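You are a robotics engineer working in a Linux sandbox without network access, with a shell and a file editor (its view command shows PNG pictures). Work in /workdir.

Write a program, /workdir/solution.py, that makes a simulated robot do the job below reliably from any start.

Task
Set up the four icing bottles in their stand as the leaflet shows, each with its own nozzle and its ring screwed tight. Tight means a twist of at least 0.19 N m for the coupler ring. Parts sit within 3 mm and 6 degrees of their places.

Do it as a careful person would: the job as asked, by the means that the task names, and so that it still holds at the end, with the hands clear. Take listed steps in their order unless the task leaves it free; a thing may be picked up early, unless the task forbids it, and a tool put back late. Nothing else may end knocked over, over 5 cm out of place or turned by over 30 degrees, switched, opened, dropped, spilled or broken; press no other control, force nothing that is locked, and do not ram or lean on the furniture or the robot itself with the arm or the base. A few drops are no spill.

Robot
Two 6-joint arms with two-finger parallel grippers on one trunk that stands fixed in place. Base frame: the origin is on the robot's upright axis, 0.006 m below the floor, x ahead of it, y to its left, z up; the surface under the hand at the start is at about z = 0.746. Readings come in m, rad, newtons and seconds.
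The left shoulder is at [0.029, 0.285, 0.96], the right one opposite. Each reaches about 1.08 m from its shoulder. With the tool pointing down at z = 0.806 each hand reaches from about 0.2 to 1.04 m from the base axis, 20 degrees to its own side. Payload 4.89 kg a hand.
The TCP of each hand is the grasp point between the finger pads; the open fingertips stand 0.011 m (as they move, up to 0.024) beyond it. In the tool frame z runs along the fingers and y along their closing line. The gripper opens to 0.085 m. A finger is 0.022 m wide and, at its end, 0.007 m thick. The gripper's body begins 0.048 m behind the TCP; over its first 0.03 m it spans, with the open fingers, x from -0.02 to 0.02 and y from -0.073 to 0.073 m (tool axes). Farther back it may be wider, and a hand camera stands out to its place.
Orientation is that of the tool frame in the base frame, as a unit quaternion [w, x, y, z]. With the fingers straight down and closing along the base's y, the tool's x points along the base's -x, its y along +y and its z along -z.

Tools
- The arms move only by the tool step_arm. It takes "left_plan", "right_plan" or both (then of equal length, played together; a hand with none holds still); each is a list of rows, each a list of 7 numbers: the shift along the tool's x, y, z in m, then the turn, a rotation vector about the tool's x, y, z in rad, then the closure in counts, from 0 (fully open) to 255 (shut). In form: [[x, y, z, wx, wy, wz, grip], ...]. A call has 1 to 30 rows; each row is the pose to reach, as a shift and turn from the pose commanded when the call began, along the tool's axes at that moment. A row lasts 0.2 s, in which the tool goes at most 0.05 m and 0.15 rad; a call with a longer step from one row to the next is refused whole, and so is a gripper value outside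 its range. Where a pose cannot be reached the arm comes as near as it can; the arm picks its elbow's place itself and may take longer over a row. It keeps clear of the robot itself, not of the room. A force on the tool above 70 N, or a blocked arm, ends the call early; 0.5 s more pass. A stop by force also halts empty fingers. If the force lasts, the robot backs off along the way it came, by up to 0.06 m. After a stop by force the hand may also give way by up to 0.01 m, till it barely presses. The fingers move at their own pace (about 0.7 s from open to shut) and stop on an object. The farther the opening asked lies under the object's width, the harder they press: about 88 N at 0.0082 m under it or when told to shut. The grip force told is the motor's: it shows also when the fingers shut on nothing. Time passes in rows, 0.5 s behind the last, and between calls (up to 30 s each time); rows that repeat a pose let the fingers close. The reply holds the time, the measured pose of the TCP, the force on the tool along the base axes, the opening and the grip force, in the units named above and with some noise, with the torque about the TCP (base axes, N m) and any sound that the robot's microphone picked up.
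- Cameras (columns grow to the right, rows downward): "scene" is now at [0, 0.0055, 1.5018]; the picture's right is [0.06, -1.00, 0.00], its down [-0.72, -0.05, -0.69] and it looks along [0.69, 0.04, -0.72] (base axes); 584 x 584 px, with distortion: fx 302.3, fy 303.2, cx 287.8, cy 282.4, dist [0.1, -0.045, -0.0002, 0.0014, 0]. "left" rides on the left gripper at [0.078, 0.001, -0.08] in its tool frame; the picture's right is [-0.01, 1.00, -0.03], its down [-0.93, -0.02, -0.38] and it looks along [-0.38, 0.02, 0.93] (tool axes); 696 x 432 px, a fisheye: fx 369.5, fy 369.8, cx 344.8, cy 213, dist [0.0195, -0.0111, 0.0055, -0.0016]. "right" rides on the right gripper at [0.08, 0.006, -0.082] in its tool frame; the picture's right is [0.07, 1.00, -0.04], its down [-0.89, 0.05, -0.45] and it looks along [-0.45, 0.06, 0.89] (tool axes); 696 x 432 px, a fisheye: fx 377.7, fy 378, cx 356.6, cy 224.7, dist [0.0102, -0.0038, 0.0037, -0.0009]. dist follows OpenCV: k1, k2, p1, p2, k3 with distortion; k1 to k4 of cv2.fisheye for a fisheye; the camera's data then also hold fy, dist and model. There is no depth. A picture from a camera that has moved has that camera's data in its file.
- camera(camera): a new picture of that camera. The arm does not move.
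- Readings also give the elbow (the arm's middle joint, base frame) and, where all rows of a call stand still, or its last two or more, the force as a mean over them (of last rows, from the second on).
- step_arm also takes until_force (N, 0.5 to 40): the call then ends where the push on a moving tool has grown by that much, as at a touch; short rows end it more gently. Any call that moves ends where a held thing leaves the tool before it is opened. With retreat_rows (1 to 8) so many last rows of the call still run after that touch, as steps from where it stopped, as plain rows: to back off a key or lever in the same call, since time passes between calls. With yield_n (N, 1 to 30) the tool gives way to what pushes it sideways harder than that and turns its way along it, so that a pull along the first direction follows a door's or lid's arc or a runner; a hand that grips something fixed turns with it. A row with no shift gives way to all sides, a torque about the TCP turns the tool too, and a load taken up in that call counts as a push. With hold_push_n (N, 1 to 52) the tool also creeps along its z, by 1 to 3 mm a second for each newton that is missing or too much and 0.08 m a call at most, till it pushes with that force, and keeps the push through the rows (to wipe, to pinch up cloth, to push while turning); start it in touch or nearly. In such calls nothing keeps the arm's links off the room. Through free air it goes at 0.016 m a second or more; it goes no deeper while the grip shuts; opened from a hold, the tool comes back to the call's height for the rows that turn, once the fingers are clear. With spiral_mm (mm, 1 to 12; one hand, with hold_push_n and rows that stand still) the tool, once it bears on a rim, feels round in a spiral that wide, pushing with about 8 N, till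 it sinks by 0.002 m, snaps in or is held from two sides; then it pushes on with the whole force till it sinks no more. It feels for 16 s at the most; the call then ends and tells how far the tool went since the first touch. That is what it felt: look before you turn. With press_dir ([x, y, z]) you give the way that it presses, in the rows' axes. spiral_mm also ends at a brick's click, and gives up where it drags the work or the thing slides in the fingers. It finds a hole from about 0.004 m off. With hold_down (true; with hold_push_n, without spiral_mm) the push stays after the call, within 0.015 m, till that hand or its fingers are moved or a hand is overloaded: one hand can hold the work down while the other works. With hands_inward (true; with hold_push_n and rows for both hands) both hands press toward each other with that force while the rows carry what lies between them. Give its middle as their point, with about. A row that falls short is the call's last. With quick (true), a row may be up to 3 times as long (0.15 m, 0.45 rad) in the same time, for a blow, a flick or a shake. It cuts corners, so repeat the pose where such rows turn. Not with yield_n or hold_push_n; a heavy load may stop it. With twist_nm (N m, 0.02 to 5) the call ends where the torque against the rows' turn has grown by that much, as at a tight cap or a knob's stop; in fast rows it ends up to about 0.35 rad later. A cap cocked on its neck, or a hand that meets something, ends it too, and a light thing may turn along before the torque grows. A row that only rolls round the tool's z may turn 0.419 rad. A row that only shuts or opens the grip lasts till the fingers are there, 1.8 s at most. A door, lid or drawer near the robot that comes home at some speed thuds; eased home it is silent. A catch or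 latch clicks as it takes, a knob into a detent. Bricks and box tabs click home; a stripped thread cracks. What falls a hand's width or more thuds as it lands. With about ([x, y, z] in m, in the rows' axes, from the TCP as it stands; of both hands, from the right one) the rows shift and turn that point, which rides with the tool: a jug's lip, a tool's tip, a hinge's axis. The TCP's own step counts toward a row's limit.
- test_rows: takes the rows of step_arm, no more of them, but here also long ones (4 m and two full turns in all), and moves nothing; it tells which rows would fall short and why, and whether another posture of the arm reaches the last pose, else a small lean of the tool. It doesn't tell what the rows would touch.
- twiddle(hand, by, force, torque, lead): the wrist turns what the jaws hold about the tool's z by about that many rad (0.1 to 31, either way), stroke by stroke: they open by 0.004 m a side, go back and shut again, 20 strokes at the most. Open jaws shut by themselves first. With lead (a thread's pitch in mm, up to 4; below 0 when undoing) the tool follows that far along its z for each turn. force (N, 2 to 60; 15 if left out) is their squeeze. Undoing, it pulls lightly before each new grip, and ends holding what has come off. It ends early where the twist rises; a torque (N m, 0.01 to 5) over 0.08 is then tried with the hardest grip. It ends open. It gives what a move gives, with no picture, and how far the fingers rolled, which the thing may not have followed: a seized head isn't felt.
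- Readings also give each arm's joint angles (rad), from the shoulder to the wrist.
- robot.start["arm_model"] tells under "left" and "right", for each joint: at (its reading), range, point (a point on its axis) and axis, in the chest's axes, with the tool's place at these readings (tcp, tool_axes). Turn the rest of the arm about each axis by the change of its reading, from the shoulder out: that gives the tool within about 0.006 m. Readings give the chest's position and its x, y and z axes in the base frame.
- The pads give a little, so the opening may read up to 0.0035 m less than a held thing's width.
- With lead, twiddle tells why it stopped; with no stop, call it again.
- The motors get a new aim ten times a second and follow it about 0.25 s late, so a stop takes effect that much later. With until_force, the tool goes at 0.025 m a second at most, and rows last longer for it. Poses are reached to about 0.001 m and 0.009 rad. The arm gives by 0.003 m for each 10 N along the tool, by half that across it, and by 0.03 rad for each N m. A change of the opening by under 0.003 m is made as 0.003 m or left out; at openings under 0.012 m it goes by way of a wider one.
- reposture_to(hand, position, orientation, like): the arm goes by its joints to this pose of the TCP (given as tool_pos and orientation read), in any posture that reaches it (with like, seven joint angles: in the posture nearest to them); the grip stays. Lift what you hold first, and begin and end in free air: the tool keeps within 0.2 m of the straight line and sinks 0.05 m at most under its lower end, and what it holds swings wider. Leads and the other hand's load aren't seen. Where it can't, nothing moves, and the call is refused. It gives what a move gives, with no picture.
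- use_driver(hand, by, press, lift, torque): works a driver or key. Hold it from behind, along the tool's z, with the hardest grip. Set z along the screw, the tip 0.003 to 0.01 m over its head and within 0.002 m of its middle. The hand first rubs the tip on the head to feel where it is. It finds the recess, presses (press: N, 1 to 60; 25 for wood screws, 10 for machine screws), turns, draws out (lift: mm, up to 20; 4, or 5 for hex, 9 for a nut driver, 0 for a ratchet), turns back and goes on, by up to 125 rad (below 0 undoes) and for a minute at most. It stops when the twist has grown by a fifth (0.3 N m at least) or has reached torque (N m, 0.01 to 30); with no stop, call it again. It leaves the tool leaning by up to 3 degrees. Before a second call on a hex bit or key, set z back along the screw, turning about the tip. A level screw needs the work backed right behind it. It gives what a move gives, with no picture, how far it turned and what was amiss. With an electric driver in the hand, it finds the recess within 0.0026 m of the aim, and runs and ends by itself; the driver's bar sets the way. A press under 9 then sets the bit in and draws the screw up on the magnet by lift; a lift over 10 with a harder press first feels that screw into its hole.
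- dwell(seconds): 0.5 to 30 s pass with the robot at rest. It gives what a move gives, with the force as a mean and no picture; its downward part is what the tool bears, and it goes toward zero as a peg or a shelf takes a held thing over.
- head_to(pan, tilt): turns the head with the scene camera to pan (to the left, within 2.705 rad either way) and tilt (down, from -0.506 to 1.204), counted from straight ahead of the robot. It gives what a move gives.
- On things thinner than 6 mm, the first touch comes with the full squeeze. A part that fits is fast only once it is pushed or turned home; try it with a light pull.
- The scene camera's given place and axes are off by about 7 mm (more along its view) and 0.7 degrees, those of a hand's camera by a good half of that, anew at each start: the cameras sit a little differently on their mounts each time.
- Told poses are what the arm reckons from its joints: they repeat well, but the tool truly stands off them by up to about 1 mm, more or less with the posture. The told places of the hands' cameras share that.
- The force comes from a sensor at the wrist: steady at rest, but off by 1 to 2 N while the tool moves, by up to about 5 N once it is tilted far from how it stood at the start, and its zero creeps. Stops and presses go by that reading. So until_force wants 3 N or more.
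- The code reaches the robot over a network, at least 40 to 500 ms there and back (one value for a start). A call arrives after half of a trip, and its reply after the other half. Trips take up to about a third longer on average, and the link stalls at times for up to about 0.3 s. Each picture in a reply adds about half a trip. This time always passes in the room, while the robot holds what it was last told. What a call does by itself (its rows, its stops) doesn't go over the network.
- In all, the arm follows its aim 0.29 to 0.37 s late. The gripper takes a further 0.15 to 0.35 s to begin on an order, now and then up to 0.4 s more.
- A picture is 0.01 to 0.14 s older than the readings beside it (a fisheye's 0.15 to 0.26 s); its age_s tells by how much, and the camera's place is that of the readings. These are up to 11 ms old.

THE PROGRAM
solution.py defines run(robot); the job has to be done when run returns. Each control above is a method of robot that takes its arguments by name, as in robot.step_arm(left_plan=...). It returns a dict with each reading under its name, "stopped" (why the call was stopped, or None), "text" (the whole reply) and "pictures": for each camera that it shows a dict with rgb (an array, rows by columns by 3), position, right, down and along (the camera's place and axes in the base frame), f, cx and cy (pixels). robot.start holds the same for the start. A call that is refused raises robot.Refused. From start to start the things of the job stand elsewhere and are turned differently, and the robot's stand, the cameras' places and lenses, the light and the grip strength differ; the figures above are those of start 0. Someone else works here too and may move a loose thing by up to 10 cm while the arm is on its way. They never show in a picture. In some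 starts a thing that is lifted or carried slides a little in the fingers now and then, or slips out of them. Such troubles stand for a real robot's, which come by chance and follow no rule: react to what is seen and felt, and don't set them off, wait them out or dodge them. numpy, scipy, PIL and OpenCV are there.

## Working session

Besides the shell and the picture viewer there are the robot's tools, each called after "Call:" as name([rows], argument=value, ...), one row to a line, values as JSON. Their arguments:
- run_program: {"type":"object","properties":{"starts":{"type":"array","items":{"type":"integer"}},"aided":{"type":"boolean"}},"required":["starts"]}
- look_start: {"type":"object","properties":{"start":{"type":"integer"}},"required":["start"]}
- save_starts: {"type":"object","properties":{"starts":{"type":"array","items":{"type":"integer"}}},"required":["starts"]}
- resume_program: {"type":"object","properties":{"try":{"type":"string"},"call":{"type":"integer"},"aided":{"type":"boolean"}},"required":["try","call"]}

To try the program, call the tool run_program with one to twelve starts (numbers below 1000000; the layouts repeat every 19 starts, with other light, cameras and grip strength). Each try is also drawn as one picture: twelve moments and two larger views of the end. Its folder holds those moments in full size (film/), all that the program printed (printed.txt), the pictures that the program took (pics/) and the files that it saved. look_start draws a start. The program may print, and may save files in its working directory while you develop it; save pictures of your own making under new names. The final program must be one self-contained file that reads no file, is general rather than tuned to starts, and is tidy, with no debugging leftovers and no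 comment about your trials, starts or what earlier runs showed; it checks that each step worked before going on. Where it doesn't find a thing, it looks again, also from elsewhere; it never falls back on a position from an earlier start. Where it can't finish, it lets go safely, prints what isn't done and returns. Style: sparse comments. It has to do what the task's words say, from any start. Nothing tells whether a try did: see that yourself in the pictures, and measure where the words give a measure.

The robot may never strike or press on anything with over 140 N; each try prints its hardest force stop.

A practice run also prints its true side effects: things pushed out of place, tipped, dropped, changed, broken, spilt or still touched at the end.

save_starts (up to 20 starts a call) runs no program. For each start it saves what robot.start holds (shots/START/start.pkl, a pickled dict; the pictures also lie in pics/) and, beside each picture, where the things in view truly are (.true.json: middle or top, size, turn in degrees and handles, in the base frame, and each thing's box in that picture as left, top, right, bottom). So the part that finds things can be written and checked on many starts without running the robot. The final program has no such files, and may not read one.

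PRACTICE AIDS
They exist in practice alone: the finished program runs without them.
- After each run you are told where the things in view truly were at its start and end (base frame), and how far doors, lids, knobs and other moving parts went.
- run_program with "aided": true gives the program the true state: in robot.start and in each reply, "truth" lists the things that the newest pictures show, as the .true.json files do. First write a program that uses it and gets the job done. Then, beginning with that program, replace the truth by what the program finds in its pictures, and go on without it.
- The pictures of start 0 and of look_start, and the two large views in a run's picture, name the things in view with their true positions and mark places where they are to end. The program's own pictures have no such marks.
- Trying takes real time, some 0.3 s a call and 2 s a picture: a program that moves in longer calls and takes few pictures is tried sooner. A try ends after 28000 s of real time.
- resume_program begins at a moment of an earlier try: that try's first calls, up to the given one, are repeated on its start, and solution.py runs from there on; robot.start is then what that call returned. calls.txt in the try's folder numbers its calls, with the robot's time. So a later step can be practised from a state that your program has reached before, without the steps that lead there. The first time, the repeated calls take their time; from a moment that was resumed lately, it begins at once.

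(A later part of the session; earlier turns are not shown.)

```bash
cd /workdir && cat dev/p9_job.py
```

```text
# Moving about and looking

def fit_level(outline_of, views, guess, sigma, reaches, mount=None, hidden=None):
    """A level pattern's pose, and the share of its outline found in each view; may also correct a camera's mount."""
    def outlines(x):
        if mount is not None:
            mount[:] = x[4:]
        *outline, used = outline_of(Pose(x[:3], yawed(x[3])))
        return [(view, (*outline, used & ~covered)) for view, covered in zip(views, covers)]

    points = outline_of(guess)[0]
    covers = [hidden(points, view.eye) if hidden else np.zeros(len(points), bool) for view in views]
    start = [*guess.p, guess.yaw]
    if mount is not None:
        start, sigma = start + [0] * 6, [*sigma] + [0.003] * 3 + [0.007] * 3
    x, support = fit_edges(outlines, start, sigma, reaches)
    return Pose(x[:3], yawed(x[3])), support[:, 0] / np.maximum(support[:, 1], 15)


class Surveyor:
    def __init__(self, robot):
        self.link = Link(robot)
        self.left, self.right = self.arms = [Arm(self.link, side) for side in ("left", "right")]
        self.world = World(self.arms)
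        self.head_mount = np.zeros(6)

    def other(self, arm):
        return self.left if arm is self.right else self.right

    def go(self, arm, goal):
        rows = self.world.route(arm, goal, max(arm.asked, arm.opening))
        stopped = arm.follow(rows) if rows else "there is no clear way"
        if stopped:
            self.world.mishaps.append(goal)
            raise Stuck(f"the {arm.side} hand did not arrive: {stopped}")

    def park(self, arm):
        rest = self.world.rest(arm)
        if norm(arm.tool.p - rest.p) > 0.03:
            self.go(arm, rest)

    def tour(self, arm, tools):
        """Pictures from these poses, nearest first."""
        def way(tool):
            return norm(tool.p - arm.tool.p) / 0.3 + norm(Posture(arm, tool).angles - Posture(arm, arm.tool).angles)

        views, tools = [], list(tools)
        while tools:
            tools.sort(key=way)
            rows = self.world.route(arm, tools.pop(0), max(arm.asked, arm.opening))
            if rows is not None and not arm.follow(rows + rows[-1:]):
                if arm.asked < OPEN:
                    arm.grip(OPEN)
                views.append(arm.picture())
        return views

    def circle(self, arm, target, distance, count):
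        """Pictures of one place, with the hand turned as many ways as it can be."""
        self.park(self.other(arm))
        tools = self.world.viewpoints(arm, target, distance, (-0.3, 0, 0.3))
        chosen = sorted(tools, key=lambda tool: norm(rotvec(tool.R.T @ arm.tool.R)))[:1]
        while 0 < len(chosen) < count:
            chosen.append(max(tools, key=lambda tool: min(norm(rotvec(tool.R.T @ c.R) * (2, 2, 1)) for c in chosen)))
        return self.tour(arm, chosen)

    def see_scene(self):
        view = View(self.link.call("camera", camera="scene")["pictures"]["scene"], self.head_mount)
        view.block_balls(np.vstack([arm.bulk(arm.tool) for arm in self.arms]) + (0, 0, 0, 0.005))
        self.world.scenes.append(view)
        self.read_scenes()

    def read_scenes(self):
        world = self.world
        world.wall = spot_wall(world.scenes, world.table) or world.wall
        world.leaflet = spot_leaflet(world.scenes, world.table) or world.leaflet
        world.pan = spot_pan(world.scenes, world.table) or world.pan
        log("scenes", *[x and np.r_[x.p[:2], x.yaw] for x in (world.wall, world.leaflet, world.pan)])

    def look_around(self):
        world = self.world
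        for pan in (0.0, 0.3, -0.3, None):
            self.see_scene()
            world.stand = spot_stand(world.scenes, world.table)
            if all((world.wall, world.leaflet, world.pan, world.stand)):
                return
            if pan is not None:
                self.link.call("head_to", pan=pan, tilt=0.85)
        raise Stuck("the stand, the nozzle pan and the leaflet are not all in sight")

    def calibrate(self, arm):
        """Measures the empty stand, and with it the table's height and how the hand's camera sits and sees white."""
        world = self.world
        for _ in range(4):
            arm.mount[:] = 0
            views = self.circle(arm, world.stand.p, 0.26, 5)
            world.stand = spot_stand(views, world.table, around(world.stand, 0.15)) or world.stand
            for pockets in (0, 1, -1) if len(views) > 3 else ():
                guess = world.stand.shifted(pockets * POCKET_PITCH * world.stand.R[:, 0])
                stand, support = fit_level(stand_outline, views, guess, (0.01, 0.01, 0.01, 0.03),
                                           (12, 12, 8, 5, 3, 2, 2), arm.mount)
                log("calibrate", arm.side, stand.p, np.degrees(stand.yaw), support)
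                if support.mean() > 0.87 and support.min() > 0.6:
                    world.stand, world.table = stand, stand.p[2] - STAND_HEIGHT
                    plain = [view.project(stand.place(grid((-0.14, 0.14), (-0.017, -0.017), 0.02))) for view in views]
                    arm.white = np.median(np.vstack([v.sample(p)[v.shows(p)] for v, p in zip(views, plain)]), 0)
                    return
        raise Stuck("the stand cannot be measured")

    def correct_scene(self):
        """Corrects the head's camera by the stand as the hand has measured it."""
        def outlines(x):
            scene.mount[:] = x
            return [(scene, stand_outline(stand))]

        scene, stand = self.world.scenes[-1], self.world.stand
        seen = spot_stand([scene], self.world.table, around(stand, 0.06)) or stand
        rough = np.r_[0, 0, 0, rotvec(swing(seen.p - scene.eye, stand.p - scene.eye)) @ scene.axes]
        _, support = fit_edges(outlines, rough, [0.006, 0.006, 0.01] + [0.012] * 3, (4, 3, 2, 2))
        log("scene", support[0])
        if support[0, 0] > 0.85 * support[0, 1]:
            self.world.doubt = 0.02
        else:
            scene.mount[:] = rough
        self.read_scenes()

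    def measure_pan(self, views):
        world = self.world
        guesses = [world.pan, spot_pan(views, world.table, around(world.pan, 0.12)) or world.pan]
        pan, support = best_fit(fit_level(mat_outline, views, guess.shifted(by), (0.02, 0.02, 0.0001, 0.1), (8, 6, 4, 3, 2))
                                for guess in guesses for by in grid((-0.008, 0.008), (-0.008, 0.008), 0.008))
        log("pan", (pan.p - world.pan.p) * 1e3, (pan.p - guesses[1].p) * 1e3, support.mean())
        if support.mean() > 0.7:
            world.pan = pan

    def find_stand(self, arm):
        """Looks for the stand again, and takes what is seated in it along."""
        world = self.world
        views = self.circle(arm, world.stand.p, 0.33, 3)
        fits = [fit_level(stand_outline, views, guess, (0.01, 0.01, 0.0005, 0.03), (12, 8, 5, 3, 2))
                for guess in (world.stand, spot_stand(views, world.table, around(world.stand, 0.15))) if guess and views]
        log("find stand", *[(np.round(1e3 * (f[0].p - world.stand.p)), f[1]) for f in fits])
        if not fits or best_fit(fits)[1].mean() < 0.45:
            raise Stuck("the stand is not clearly seen")
        world.move_stand(best_fit(fits)[0])

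    def survey(self, frame, xs, ys, kinds, wanted=3.5):
        """Looks over a patch of the table for the loose parts of these kinds."""
        world = self.world
        area = frame.place(grid(xs, ys, 0.03))
        area = area[world.on_table(area, 0.06) & (area[:, 0] > 0.25)]
        if not len(area):
            return
        area[:, 2] = world.table + (0.06 if Bottle in kinds else 0.015)
        arm = self.left if area[:, 1].mean() > world.stand.p[1] else self.right
        self.park(self.other(arm))
        views = self.tour(arm, world.coverage(arm, area, wanted, 0.3 if Bottle in kinds else 0.26))
        if not views:
            return
        if Bottle not in kinds:
            self.measure_pan(views)
        ground = world.ground(frame.place(grid(np.add(xs, (-0.03, 0.03)), np.add(ys, (-0.03, 0.03)), 0.003)))
        sought = [part for part in world.parts if isinstance(part, kinds) and not part.seated
                  and (part.pose is None or norm(area[:, :2] - part.middle[:2]).min() < 0.025)]
        certain = [part for part in world.parts if part.pose is not None and part not in sought]
        for kind in kinds:
            loose = [part for part in sought if isinstance(part, kind)]
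            if loose:
                certain += recognise(loose, views, ground, certain)
        log("survey", len(views), "views", *[f"\n   {p} {p.middle} {np.degrees(p.pose.tilt):.0f}" for p in certain if p in sought])

    def search(self, part):
        """Looks for a missing part where it was last, then further round, then over the whole table."""
        world = self.world
        near = world.pan.p if part.last_seen is None else part.last_seen
        patches = sorted(world.wall.place(grid((-0.25, 0.15), (-1.02, -0.22), 0.4)), key=lambda p: norm(p - near))
        for middle, reach in [(near, 0.11), (near, 0.22)] * (part.last_seen is not None) + [(p, 0.2) for p in patches]:
            self.survey(Pose(middle, world.wall.R), (-reach, reach), (-reach, reach),
                        (Bottle,) if isinstance(part, Bottle) else (Ring, Nozzle))
            if part.pose is not None:
                return
        raise Missing(f"{part} is nowhere to be seen")

    def get_bearings(self):
        world = self.world
        self.look_around()
        for arm in self.arms:
            self.park(arm)
        self.see_scene()
        self.calibrate(self.right)
        self.correct_scene()
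        self.survey(world.pan, (-0.17, 0.13), (-0.23, 0.16), (Ring, Nozzle), 4)
        self.calibrate(self.left)
        self.survey(world.wall, (-0.39, 0.21), (-0.49, -0.07), (Bottle,), 3)
        for part in world.parts:
            if part.pose is None:
                with suppress(Missing):
                    self.search(part)
        world.unknown_below = 0.0


# The job

def close_to(pose, place):
    log("sits", (pose.p - place.p) * 1e3, np.degrees(between(pose.axis, place.axis)))
    return norm(pose.p - place.p) < 0.0025 and between(pose.axis, place.axis) < np.radians(5)


class Job(Surveyor):
    def __init__(self, robot):
        super().__init__(robot)
        self.bottles = [Bottle(colour, BOTTLE) for colour in COLOURS]
        self.nozzles = [Nozzle(metal, CONES[metal]) for metal in NOZZLES]
        self.rings = [Ring("white", RING) for _ in COLOURS]
        self.world.parts = self.bottles + self.nozzles + self.rings
        self.busy = self.left

    def set_of(self, part):
        """The bottle, nozzle and ring that belong together."""
        return self.world.parts[self.world.parts.index(part) % 4::4]

    def seat_of(self, part):
        if isinstance(part, Bottle):
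            pocket = vec(POCKET_X[self.bottles.index(part)], POCKET_Y, POCKET_FLOOR - STAND_HEIGHT)
            return self.world.stand @ Pose(pocket, np.eye(3))
        return self.set_of(part)[0].pose @ Pose((NECK_TOP if isinstance(part, Nozzle) else RING_START) * UP, np.eye(3))

    def measure_seat(self, part, views):
        """Measures what the part goes into or onto; tells whether that is as it was thought to be."""
        world = self.world
        if isinstance(part, Bottle):
            stand, support = fit_level(stand_outline, views, world.stand, (0.002, 0.002, 0.0002, 0.005), (6, 4, 3, 2),
                                       hidden=world.hider())
            log("stand", (stand.p - world.stand.p) * 1e3, support)
            if support.mean() > 0.6:
                world.move_stand(stand)
            return support.mean() > 0.6
        pieces = self.set_of(part)
        below = pieces[:pieces.index(part)]
        self.shift_set(part, self.seat_of(below[0]).p - below[0].pose.p)
        shift, support = fit_stack(below, views, world.hider)
        if support[0] > 0.45:
            self.shift_set(part, shift)
        log("neck", shift * 1e3, support, [round(tint_mismatch(colour_of(views, p.shape, p.pose, world.hider(p)), TINTS[p.tint]), 1).item() for p in below])
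        return (norm(shift) < 0.004 and support[0] > 0.52 and (part.seated or support.min() > 0.52)
                and all(piece.shows_colour(views, world.hider(piece)) for piece in below))

    def shift_set(self, part, by):
        for piece in self.set_of(part):
            if piece.seated:
                piece.pose = piece.pose.shifted(by)

    def confirm(self, arm, part):
        """Looks at a part just before taking it, since it may have been moved."""
        upright = part.pose.tilt < 0.01
        pose, support = locate(part.shape, [arm.picture()], part.pose, vec(0.002, 0.002, 0), 0 if upright else 8,
                               shift=vec(0.003, 0.003, 0.0001), tilt=0.005 if upright else 0.03,
                               hidden=self.world.hider(part))
        log("confirm", (middle_of(part.shape, pose) - part.middle) * 1e3, np.degrees(between(pose.axis, part.pose.axis)), support)
        if support > 0.5:
            part.rest_at(pose)
        elif part.last_seen is None or norm(part.last_seen - part.middle) > 0.002:
            part.lose()
            raise Stuck(f"{part} is no longer where it was")

    def pick(self, part, plan):
        arm = self.busy = plan.arm
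        self.park(self.other(arm))
        part.pose = part.pose.spun(plan.spin)
        arm.asked = plan.opening
        self.go(arm, (part.pose @ plan.grasp).backed(part.hover))
        self.confirm(arm, part)
        tool = part.pose @ plan.grasp
        blocked = arm.line(tool.backed(0.03), until_force=5) or arm.line(tool, until_force=5)
        log("descended", tool.local(arm.tool.p) * 1e3, blocked, arm.reading("force"))
        if norm(arm.tool.p - tool.p) < 0.003:
            arm.settle(arm.tool.backed(0.0025) if blocked else tool, until_force=5)
            arm.grip(plan.width - SQUEEZE)
            log("gripped", arm.opening, arm.reading("finger_force"), arm.reading("force"))
            if arm.gripping and arm.opening < plan.width + 0.004:
                arm.load, arm.held = part, plan.grasp.inverse()
                arm.line(tool.shifted(0.03 * UP), 0.012)
                return
            arm.grip(plan.opening)
        arm.line(tool.backed(part.hover), 0.015)
        self.world.mishaps.append(tool)
        part.lose()
        raise Stuck(f"the fingers did not get {part}")

    def aim(self, arm, goal):
        """The pose of the tool that puts its load at the goal."""
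        now = arm.tool @ arm.held
        askew = rotvec(swing(now.axis, goal.axis))
        for share in (1, 0.7, 0.4, 0):
            R = turn(askew * share * (norm(askew) > 0.03))
            if isinstance(arm.load, Bottle) and goal.tilt < 0.1:
                R = yawed(wrap(goal.yaw - heading(R @ arm.tool.R[:, 1]), np.pi / 2)) @ R
            tool = Pose(goal.p, R @ now.R) @ arm.held.inverse()
            if (1 - share) * norm(askew) < 0.12 and self.world.gaps(arm, [tool], arm.opening, self.set_of(arm.load))[0] > -0.001:
                return tool
        raise Stuck(f"{arm.load} lies badly in the fingers")

    def carry(self, arm, goal):
        """Takes the load over the goal and sees how it lies in the fingers; returns that picture."""
        part = arm.load
        above = goal.shifted(part.clearing * UP) @ arm.held.inverse()
        if between(above.place(arm.camera.p) - above.p, UP) < 0.45:
            above = above.shifted(-0.03 * unit(above.R[:, 0] * (1, 1, 0)))
        self.go(arm, above)
        view = arm.picture()
        part.pose = held_pose(part, view, view.tool @ arm.held)
        arm.held = view.tool.inverse() @ part.pose
        return view

    def lower(self, arm, goal, entry):
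        """Lowers the load till it bears on something, and returns how far over the goal that is."""
        tool = self.aim(arm, goal)
        ready = tool.shifted((entry + 0.008) * UP)
        if not (arm.line(ready, until_force=5) or arm.settle(ready, until_force=5)):
            arm.line(tool.shifted(-0.006 * UP), 0.004, until_force=4)
        log("lowered", (arm.tool.p - tool.p) * 1e3, arm.reading("force"))
        return arm.tool.p[2] - tool.p[2]

    def release(self, arm):
        arm.load.pose, arm.load = arm.tool @ arm.held, None
        arm.grip(arm.opening + 0.012)
        arm.line(arm.tool.backed(RETREAT), 0.015, rest=2)

    def set_down(self, arm, goal):
        part = arm.load
        self.carry(arm, goal)
        self.lower(arm, goal, 0.01)
        self.release(arm)
        self.inspect(arm, part, goal)

    def inspect(self, arm, part, guess):
        """Measures a part from several sides."""
        views = self.circle(arm, middle_of(part.shape, guess), 0.22, 3)
        pose, support = locate(part.shape, views, guess, vec(0.014, 0.014, 0.014), 32, hidden=self.world.hider(part))
        log("inspect", (pose.p - guess.p) * 1e3, np.degrees(pose.tilt), support)
        if support < 0.5:
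            part.lose(guess.p)
            raise Stuck(f"{part} is not where it was let go")
        part.rest_at(pose)
        return views

    def check_closely(self, arm, part):
        part.seated = False
        self.measure_seat(part, self.inspect(arm, part, self.seat_of(part).shifted(0.005 * UP)))
        if not close_to(part.pose, self.seat_of(part)):
            raise Stuck(f"{part} does not sit in its place")
        part.pose, part.seated = self.seat_of(part), True

    def check_seated(self, arm, part):
        part.pose, view = self.seat_of(part), arm.picture()
        self.measure_seat(part, [view])
        pose, support = fit_part(part.shape, [view], self.seat_of(part), vec(0.003, 0.003, 0.0002), 0.05, (8, 6, 4, 3, 2),
                                 self.world.hider(part))
        log("seated?", support)
        if support > 0.55 and close_to(pose, self.seat_of(part)):
            part.pose, part.seated = self.seat_of(part), True
        else:
            self.check_closely(arm, part)

    def insert(self, arm, goal):
        part, helper = arm.load, self.other(arm)
        offset = self.seat_of(part).inverse() @ goal
        if not self.measure_seat(part, [self.carry(arm, goal)]):
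            self.find_stand(helper)
            if not isinstance(part, Bottle):
                self.check_closely(helper, self.set_of(part)[isinstance(part, Ring)])
            self.park(helper)
            self.measure_seat(part, [self.carry(arm, self.seat_of(part) @ offset)])
        if self.lower(arm, self.seat_of(part) @ offset, part.entry) > part.snag:
            arm.feel_in()
        self.release(arm)
        self.check_seated(arm, part)

    def try_seating(self, part):
        world, seat = self.world, self.seat_of(part)
        if part.pose is None:
            self.search(part)
        step = 90 if isinstance(part, Bottle) else 15
        plan = plan_move(world, part, [seat.spun(a) for a in np.radians(np.arange(0, 360, step))], self.busy)
        direct = plan is not None
        plan = plan or plan_relay(world, part, self.busy)
        if plan is None:
            part.lose()
            raise Stuck(f"neither hand can get at {part}")
        log("PLAN", part, direct, plan.arm.side, "cost %.1f beta %.0f open %.3f tilt %.0f" % (plan.cost, np.degrees(np.arctan2(-plan.grasp.axis[0], -plan.grasp.axis[2])), plan.opening, np.degrees(part.pose.tilt)))
        self.pick(part, plan)
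        (self.insert if direct else self.set_down)(plan.arm, plan.goal)

    def put_aside(self):
        """Sets down whatever a hand still holds."""
        for arm in self.arms:
            if arm.load:
                with suppress(Stuck):
                    self.carry(arm, plan_landing(self.world, arm))
            if arm.load:
                with suppress(Stuck):
                    arm.line(arm.tool.shifted((self.world.table - arm.tool.p[2]) * UP), until_force=4)
                    part = arm.load
                    self.release(arm)
                    part.lose()

    def run_down(self, arm, angle):
        """Spins the loose ring along its thread with a light grip, and returns by how much."""
        rolled = 0.0
        for _ in range(3):
            if abs(angle) - rolled < 0.8:
                break
            reply = self.link.call("twiddle", hand=arm.side, by=float(angle - np.sign(angle) * rolled), force=10, torque=0.08,
                                   lead=float(np.sign(angle) * THREAD_PITCH))
            rolled += abs(reply.get("fingers rolled", 0))
            log("twiddle", rolled, reply["stopped"], arm.tool.p, arm.reading("force"))
            if reply["stopped"]:
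                break
        return rolled

    def stroke(self, arm, R, way):
        """One slow, firm turn of the ring from or to this orientation; its angle, and whether the twist ended it."""
        arm.line(Pose(arm.tool.p, R).spun(STROKE * (way < 0)))
        arm.grip(Ring.width - 2 * SQUEEZE)
        start = arm.tool
        rows = [start.spun(angle).backed(-angle * THREAD_PITCH / 2000 / np.pi)
                for angle in np.linspace(0, way * STROKE, STROKE_ROWS + 1)[1:]]
        stopped = arm.follow(rows, twist_nm=TWIST if way > 0 else 2 * TWIST)
        log("stroke", stopped, rotvec(start.R.T @ arm.tool.R)[2], arm.opening, arm.reading("force"), arm.reading("torque"))
        bears = arm.gripping and "torque" in (stopped or "")
        arm.grip(Ring.width + 0.012)
        return rotvec(start.R.T @ arm.tool.R)[2], bears

    def screw(self, arm, height):
        """Turns the ring between the fingers home from so high up; tells whether it then bears the twist."""
        due, R = 2000 * np.pi * height / THREAD_PITCH, arm.tool.R
        # Quick strokes stop late and would drag the stand round, so the last ones are slow.
        rolled, bears = self.run_down(arm, max(due - 2, 0)), False
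        arm.asked = Ring.width + 0.012
        for _ in range(8):
            angle, bears = self.stroke(arm, R, 1)
            rolled += angle
            if bears:
                break
        if bears and rolled < due - 6:
            # It binds far too early, so it is cocked: undo it and let it settle.
            self.stroke(arm, R, -1)
            self.run_down(arm, -rolled - 1)
            arm.grip(Ring.width + 0.012)
            return False
        return bears

    def measure_ring(self, arm, ring, home):
        view = arm.picture()
        self.measure_seat(ring, [view])
        guess = self.seat_of(ring).shifted(home * UP)
        ring.pose, support = locate(RING, [view], guess, vec(0, 0, 0.01), 0, shift=vec(0.0001, 0.0001, 0.005), tilt=0.03,
                                    hidden=self.world.hider(ring))
        log("home?", (ring.pose.p - guess.p) * 1e3, np.degrees(ring.pose.tilt), support)
        if support < 0.5 or not close_to(ring.pose, guess):
            self.measure_seat(ring, self.inspect(arm, ring, guess))

    def try_tightening(self, ring):
        for second_look in (False, True):
            plan = plan_turning(self.world, ring, self.busy)
            if plan is None:
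                raise Stuck("neither hand can turn the ring")
            arm = self.busy = plan.arm
            self.park(self.other(arm))
            arm.asked = plan.opening
            self.go(arm, (ring.pose.spun(plan.spin) @ plan.grasp).backed(RETREAT))
            if self.measure_seat(ring, [arm.picture()]) or second_look:
                break
            self.find_stand(arm)
        tool = ring.pose.spun(plan.spin) @ plan.grasp
        height = ring.pose.p[2] - self.set_of(ring)[0].pose.p[2] - RING_HOME
        bears = not (arm.line(tool, until_force=5) or arm.settle(tool)) and self.screw(arm, height)
        arm.line(arm.tool.backed(RETREAT + 0.01), 0.015, rest=2)
        self.measure_ring(arm, ring, RING_HOME - RING_START)
        seat = self.seat_of(ring)
        ring.tight = bears and close_to(ring.pose, seat.shifted((RING_HOME - RING_START) * UP))
        ring.pose = seat.shifted(np.clip(ring.pose.p[2] - seat.p[2], RING_HOME - RING_START, 0) * UP)
        if not ring.tight:
            raise Stuck("the ring is not yet tight")

    def work(self):
        self.get_bearings()
        tries = Counter()
        while part := next((part for part in self.world.parts if not part.done), None):
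            tries[part] += 1
            if tries[part] > 12:
                raise Stuck(f"all tries with {part} have failed")
            try:
                (self.try_tightening if part.seated else self.try_seating)(part)
            except Missing:
                raise
            except Stuck as trouble:
                print(f"Trying again: {trouble}.")
                self.put_aside()

    def finish(self):
        if self.world.unknown_below == 0:
            self.put_aside()
            for arm in (self.busy, self.other(self.busy)):
                with suppress(Stuck):
                    self.park(arm)
        undone = [f"{part} is not in its place" for part in self.bottles + self.nozzles if not part.seated]
        undone += [f"the ring of {bottle} is not tight" for bottle, ring in zip(self.bottles, self.rings) if not ring.done]
        print("Not done: " + "; ".join(undone) + "." if undone else "All four bottles are set up.")


def run(robot):
    job = Job(robot)
    try:
        job.work()
    except Stuck as trouble:
        print(f"Stopping: {trouble}.")
    finally:
        job.finish()
```

```bash
cd /workdir && cat dev/p5_parts.py dev/z_rec.py fake.py
```

```text
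# Finding and measuring the parts

def leanings(*rings):
    """Directions in rings round the upright, each given as (tilt in degrees, number)."""
    return vec(*[np.cos(np.radians(tilt)) * UP + np.sin(np.radians(tilt)) * level(2 * np.pi * k / n)
                 for tilt, n in rings for k in range(n)])


def posed(shape, middle, axis):
    return Pose(middle - axis * shape.height / 2, swing(UP, axis))


def middle_of(shape, pose):
    return pose.p + pose.axis * shape.height / 2


def turned_in_place(shape, pose, R):
    return Pose(middle_of(shape, pose), pose.R @ R).backed(shape.height / 2)


def best_fit(fits):
    return max(fits, key=lambda fit: np.mean(fit[1]))


def edge_scores(shape, views, middles, axes):
    """How well the views' edges bear out the shape, for each middle and each axis."""
    spots, normals = shape.templates
    bins = (np.angle(normals) * 8 / np.pi + 32.5).astype(np.float32)
    total, weight = np.zeros((len(middles), len(axes))), np.zeros(len(middles))
    for view in views:
        centre = view.project(middles)
        seen = np.flatnonzero(view.shows(centre, 10) & (norm(view.eye - middles) < 0.55))
        toward = view.eye - middles[seen]
        worth = np.clip((0.6 - norm(toward)) / 0.3, 0, 1)
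        toward, centre = unit(toward), centre[seen] @ (1, 1j)
        slopes = np.stack([view.project(middles[seen] + 1e-3 * d) @ (1, 1j) - centre for d in np.eye(3)], 1) * 1e3
        for k, axis in enumerate(axes):
            cos = np.clip(toward @ axis, -1, 1)
            row = np.round(np.degrees(np.arccos(cos)) / TEMPLATE_STEP).astype(int)
            scale = (slopes * unit(axis - cos[:, None] * toward)).sum(1).astype(np.complex64)
            pixels = centre.astype(np.complex64)[:, None] + scale[:, None] * spots[row] + (0.5 + 0.5j)
            u, v = (np.clip(c, 0, n - 1).astype(np.int32) for c, n in zip((pixels.real, pixels.imag), view.size))
            direction = (bins[row] + np.angle(scale)[:, None] * np.float32(8 / np.pi)).astype(np.int32) & 7
            total[seen, k] += worth * view.edges.take((v * int(view.size[0]) + u) * 8 + direction).mean(1)
        weight[seen] += worth
    return total / (weight[:, None] + 0.5)


def fit_part(shape, views, guess, shift=0.004, tilt=0.15, reaches=(5, 4, 3, 2, 2), hidden=None):
    """The pose near the guess that lays the shape's outline on edges, and the share of it that lies on them."""
    views = [view for view in views if view.shows(view.project(guess.place(shape.surface))).mean() > 0.25]
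    if not views:
        return guess, 0.0

    def pose_of(x):
        return turned_in_place(shape, guess, turn(x[3:])).shifted(x[:3])

    def outlines(x):
        pose = pose_of(x)
        found = [shape.outline(pose, view.eye) for view in views]
        if hidden:
            found = [(*o[:3], o[3] & ~hidden(o[0], view.eye)) for o, view in zip(found, views)]
        return list(zip(views, found))

    x, support = fit_edges(outlines, np.zeros(6), np.r_[np.ones(3) * shift, tilt, tilt, 0.2], reaches)
    return pose_of(x), support[:, 0].sum() / max(support[:, 1].sum(), 30)


def locate(shape, views, guess, reach=(0.004, 0.004, 0.004), lean=16, trust=0.03, **options):
    """Like fit_part, for a guess that may be further off."""
    middles = middle_of(shape, guess) + vec(*itertools.product(*(np.arange(-r, r + 1e-4, 0.002) for r in reach)))
    axes = leanings((0, 1), *[(tilt, tilt) for tilt in range(8, lean + 1, 8)]) @ guess.R.T
    scores = edge_scores(shape, views, middles, axes)
    starts = [guess] + [Pose(middles[scores[:, k].argmax()] - axes[k] * shape.height / 2, swing(guess.axis, axes[k]) @ guess.R)
                        for k in np.argsort(-scores.max(0))[:3]]
    fits = [fit_part(shape, views, start, **options) for start in starts]
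    return max(fits, key=lambda fit: fit[1] + trust * (fit is fits[0]))


def fit_stack(parts, views, hider):
    """The shift that lays these parts, as one, on edges, and the share of each one's outline that then lies on them."""
    outlines = []
    for part, view in itertools.product(parts, views):
        points, tangents, sign, used = part.shape.outline(part.pose, view.eye)
        outlines.append((view, points, tangents, sign, used & ~hider(part)(points, view.eye)))
    ways = np.eye(3) if len(views) > 1 else frame_along(unit(parts[-1].middle - views[0].eye))[:, :2]
    fits = [fit_edges(lambda x: [(view, (points + ways @ x, *rest)) for view, points, *rest in outlines],
                      start @ ways, np.full(ways.shape[1], 0.003), (4, 3, 2, 2))
            for start in 0.002 * leanings((0, 1), (90, 4), (180, 1))]
    x, support = max(fits, key=lambda fit: fit[1][:, 0].sum())
    found, shown = support.reshape(len(parts), -1, 2).sum(1).T
    return ways @ x, found / np.maximum(shown, 12)


def held_pose(part, view, expected):
    """Where a part is in the fingers. One picture tells depth badly, so only a clear slide or tip is believed."""
    pose, support = locate(part.shape, [view], expected, vec(0.006, 0.006, 0.01), 16, 0.08, shift=0.001, tilt=0.1)
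    pivot = expected.place(part.waist * UP)
    slide = (pose.place(part.waist * UP) - pivot) @ view.tool.R * (1, 0, 1)
    tip = rotvec(swing(expected.axis, pose.axis))
    slid = norm(np.cross(view.tool.R @ slide, unit(pivot - view.eye))) > 0.0015
    log("in hand", slide * 1e3, slid, np.degrees(tip @ view.tool.R), support)
    if support < 0.45:
        return expected
    return Pose(pivot + slid * view.tool.R @ slide, turn(tip * (norm(tip) > 0.05)) @ expected.R).backed(part.waist)


def colour_of(views, shape, pose, hidden=None):
    """A part's colour, against the white of the stand."""
    points = pose.place(np.outer(np.linspace(0.15, 0.65, 6) * shape.height, UP))
    samples = []
    for view in views:
        across = 0.4 * shape.radius * frame_along(unit(view.eye - pose.p))[:, :2].T
        spots = (points[:, None] + np.vstack([across, -across])).reshape(-1, 3)
        pixels = view.project(spots[~hidden(spots, view.eye)] if hidden else spots)
        samples.append(view.sample(pixels)[view.shows(pixels)] / view.white)
    samples = np.vstack(samples)
    return np.median(samples, 0) if len(samples) else np.ones(3)


def proposals(shape, views, ground, axes, count, least):
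    """The likeliest poses of the shape when it rests on these points."""
    rest = -((shape.surface - shape.height / 2 * UP) @ np.array([swing(UP, a)[2] for a in axes]).T).min(0).round(3)
    scores = np.empty((len(ground), len(axes)))
    for height in np.unique(rest):
        scores[:, rest == height] = edge_scores(shape, views, ground + height * UP, axes[rest == height])
    best, found = scores.max(1), []
    while len(found) < count and best.max() > least:
        i = best.argmax()
        k = scores[i].argmax()
        found.append(posed(shape, ground[i] + rest[k] * UP, axes[k]))
        best[norm(ground[:, :2] - ground[i, :2]) < shape.radius] = 0
    return found


def tint_mismatch(seen, expected):
    seen, expected = seen + 0.01, vec(*expected) + 0.01
    return np.hypot(norm(seen / seen.sum() - expected / expected.sum()) / 0.045, np.log(seen.sum() / expected.sum()) / 0.3)


class Part:
    """A bottle, nozzle or ring. Its pose has the middle of its base as origin and is None while it is missing.

    The hand looks at it from `hover` short of the grasp and brings it to `clearing` over its seat. It may first touch
    at `entry`; if it bears higher than `snag`, the hand feels round by `feel` mm.
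    """
    lookalikes, clarity = [(0, 0, 0)], 0.53

    def __init__(self, tint, shape):
        self.tint, self.shape = tint, shape
        self.pose = self.last_seen = None
        self.seated = False

    def __str__(self):
        return f"the {self.tint} {type(self).__name__.lower()}"

    @property
    def middle(self):
        return middle_of(self.shape, self.pose)

    @property
    def done(self):
        return self.seated

    def distance(self, points):
        return self.shape.distance(self.pose.local(points))

    def hides(self, points, eye):
        return self.shape.hides(self.pose.local(points), self.pose.local(eye), 0.0005)

    def shows_colour(self, views, hidden):
        return tint_mismatch(colour_of(views, self.shape, self.pose, hidden), TINTS[self.tint]) < 3.3

    def rest_at(self, pose):
        if pose.tilt < 0.06:
            pose = Pose(middle_of(self.shape, pose) - self.shape.height / 2 * UP, swing(pose.axis, UP) @ pose.R)
        self.pose = pose

    def lose(self, near=None):
        self.last_seen = self.middle if near is None else near
        self.pose, self.seated = None, False


class Bottle(Part):
    rough, resting, lookalikes = ANY_BOTTLE, leanings((0, 1), (90, 60)), np.outer((0, 0.52, 1.05), UP)
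    width, waist, lying, clarity = 0.042, 0.072, 90, 0.6
    hover, clearing, entry, snag, feel = 0.075, 0.046, 0.028, 0.015, 4


class Nozzle(Part):
    rough, resting = ANY_CONE, leanings((0, 1), (86, 30), (103, 30))
    width, waist, lying = 0.0225, 0.01, 102
    hover, clearing, entry, snag, feel = 0.05, 0.042, 0.01, 0.005, 4


class Ring(Part):
    rough, resting, lookalikes = RING, leanings((0, 1), (25, 8), (90, 20), (180, 1)), [(0, 0, 0), (np.pi, 0, 0)]
    width, waist, lying = 0.036, 0.01, 90
    hover, clearing, entry, snag, feel = 0.05, 0.062, 0.045, 0.003, 2
    tight = False

    @property
    def done(self):
        return self.seated and self.tight


def recognise(parts, views, ground, others):
    """Finds loose parts of one kind that rest on the ground points, clear of the others; returns those it found."""
    kind, claims = type(parts[0]), []
    for guess in proposals(kind.rough, views, ground, kind.resting, len(parts) + 6, 0.4):
        if any(other.distance(middle_of(kind.rough, guess)[None])[0] < 0.004 for other in others):
            continue
        tint, fits = colour_of(views, kind.rough, guess), {}
        for part in parts:
            mismatch = tint_mismatch(tint, TINTS[part.tint])
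            if mismatch > 3.3:
                continue
            if part.shape not in fits:
                fits[part.shape] = best_fit(locate(part.shape, views, turned_in_place(kind.rough, guess, turn(by)))
                                            for by in kind.lookalikes)
            pose, support = fits[part.shape]
            moved = 0.03 if part.pose is None else min(norm(pose.p - part.pose.p), 0.04)
            if support > kind.clarity:
                claims.append((support - 0.01 * mismatch ** 2 - moved, part, pose))
    found = []
    for _, part, pose in sorted(claims, key=lambda claim: -claim[0]):
        middle = middle_of(part.shape, pose)[None]
        if part not in found and all(other.distance(middle)[0] > 0.006 for other in found + others):
            part.rest_at(pose)
            found.append(part)
    return found


# ---- dev-only recorder
import pickle, time, traceback
class Rec:
    def __init__(s, robot):
        s.r = robot; s.start = robot.start; s.Refused = robot.Refused; s.log = []; s.lines = []
    def __getattr__(s, name):
        def f(**kw):
            try:
                r = getattr(s.r, name)(**kw)
            except s.Refused as e:
                s.log.append((name, kw, dict(refused=str(e)), '')); raise
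            q = dict(r)
            if 'pictures' in q:
                q['pictures'] = {k: dict(v, rgb=cv2.imencode('.png', v['rgb'])[1]) for k, v in q['pictures'].items()}
            s.log.append((name, kw, q, ''))
            return r
        return f
_run = run
_print = print
def log(*a):
    REC.lines.append('[%d] ' % len(REC.log) + ' '.join('%.3f' % x if isinstance(x, float) else str(x.round(4 if np.abs(x).max() < 1.3 else 1)) if isinstance(x, np.ndarray) else str(x) for x in a))
def log_text(reply):
    for l in reply.get('text', '').split('\n'):
        if l and not l.startswith(('left_', 'right_', 'chest', 'head', 't:', 'left joints', 'right joints', 'fingers rolled', 'strokes', 'the left tool went', 'the right tool went', 'taken')) and not any(k in l for k in ('as much as was asked', 'twist at the wrist', 'torque grew', 'bears again')): log('TEXT', l[:200])
def print(*a):
    log('PRINT', *a); _print(*a)
_init = Job.__init__
def _keep(self, robot):
    global JOB
    JOB = self; _init(self, robot)
Job.__init__ = _keep
def run(robot):
    global REC
    np.set_printoptions(precision=4, suppress=True, linewidth=170)
    REC = Rec(robot); t0 = time.time()
    try:
        _run(REC)
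    except Exception:
        print(traceback.format_exc())
    finally:
        log('cpu %.0f wall %.0f' % (time.process_time(), time.time() - t0))
        open('log.txt', 'w').write('\n'.join(REC.lines) + '\n')
        for k in range(0, len(REC.log), 150):
            pickle.dump(REC.log[k:k + 150], open('log%02d.pkl' % (k // 150), 'wb'))
        pickle.dump(dict(start=robot.start, log=[], kept=dict(mounts={a.side: a.mount for a in JOB.arms}, whites={a.side: a.white for a in JOB.arms})), open('rec.pkl', 'wb'))
# kinematic stand-in for the robot, to test planning without the simulator
from dv import *
import time,sys
class Fake:
    class Refused(Exception): pass
    def __init__(s,start):
        s.start=start; s.st=dict(s.start); s.rows=0
    def step_arm(s,**kw):
        for h in ('left','right'):
            if h+'_plan' in kw:
                rows=np.array(kw[h+'_plan']); s.rows+=len(rows)+3
                prev=np.zeros(7)
                for r in rows:
                    assert norm(r[:3]-prev[:3])<=0.05 and norm(rotvec(turn(prev[3:6]).T@turn(r[3:6])))<=0.15,(r,prev)
                    prev=r
                P=Pose(s.st[h+'_tool_pos'],Rotation.from_quat(np.roll(s.st[h+'_orientation'],-1)).as_matrix())@Pose(r[:3],turn(r[3:6]))
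                s.st[h+'_tool_pos']=P.p; s.st[h+'_orientation']=np.roll(Rotation.from_matrix(P.R).as_quat(),1)
                s.st[h+'_grip_width']=np.interp(-r[6],-np.array((255, 230, 200, 160, 120, 80, 40, 0)),(0, 0.0083, 0.0182, 0.0323, 0.0452, 0.0584, 0.0723, 0.085))
        return dict(s.st,stopped=None)
    def camera(s,camera): return dict(pictures=s.start['pictures'])
def make(n):
    W=pickle.load(open(f'v/world{n}.pkl','rb'))
    f=Fake(W['start']); j=Job(f); w=j.world
    for k,v in W['w'].items(): setattr(w,k,Pose(*v))
    w.scenes=[View(W['start']['pictures']['scene'],np.zeros(6))]
    w.table=w.stand.p[2]-.04; w.unknown_below=0.; w.doubt=.02
    for a in j.arms: a.mount[:]=W['mounts'][a.side]; a.check_load=lambda:None
    for p,q in zip(w.parts,W['parts']):
        p.pose=Pose(*q)
        if p.pose.tilt>2.4: p.pose=turned_in_place(p.shape,p.pose,turn([np.pi,0,0]))
    return f,j,w
def beta(plan): return np.degrees(np.arctan2(-plan.grasp.axis[0], -plan.grasp.axis[2]))
if __name__=='__main__':
  for n in (DATA[int(sys.argv[1])::2] if len(sys.argv)==2 else map(int,sys.argv[2:])):
    f,j,w=make(n); out=f'{n} (L{n%19}):'; t0=time.time(); tp=0
    for part in w.parts:
      try:
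        for hop in range(3):
            seat=j.seat_of(part); step = 90 if isinstance(part, Bottle) else 15
            t1=time.time()
            plan = plan_move(w, part, [seat.spun(a) for a in np.radians(np.arange(0, 360, step))], j.busy)
            direct=plan is not None
            plan=plan or plan_relay(w,part,j.busy); tp+=time.time()-t1
            if plan is None: out+=f' {part.tint}:NONE'; break
            out+=' %s%s[t%.0f b%.0f c%.1f%s]'%(plan.arm.side[0],'' if direct else 'RELAY',np.degrees(part.pose.tilt),beta(plan),plan.cost,' z%.0f'%(1e3*plan.grasp.place(vec(0,0,.024))[2]) if abs(beta(plan))<50 else ' d%.1f'%(1e3*abs(plan.grasp.place(vec(0,0,.0243))[0])))
            arm=j.busy=plan.arm; j.park(j.other(arm)); part.pose=part.pose.spun(plan.spin); arm.asked=plan.opening
            tool=part.pose@plan.grasp
            j.go(arm,tool.backed(part.hover)); arm.line(tool); arm.grip(plan.width); arm.load,arm.held=part,plan.grasp.inverse()
            arm.line(tool.shifted(.03*UP))
            above = plan.goal.shifted(part.clearing * UP) @ arm.held.inverse()
            j.go(arm,above); arm.line(plan.goal@plan.grasp); j.release(arm)
            if direct: part.seated=True; break
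        if isinstance(part,Ring):
            plan=plan_turning(w,part,j.busy)
            out+='T:NONE' if plan is None else 'T%s%.1f'%(plan.arm.side[0],plan.cost)
            if plan:
                arm=j.busy=plan.arm; j.park(j.other(arm)); arm.asked=plan.opening
                j.go(arm,(part.pose.spun(plan.spin) @ plan.grasp).backed(RETREAT))
      except Stuck as e: out+=f' STUCK({e})'; part.pose=j.seat_of(part); j.left.load=j.right.load=None
    print(out,'motion %.0fs cpu %.0f plan %.0f'%(f.rows*.2,time.time()-t0,tp),flush=True)
```

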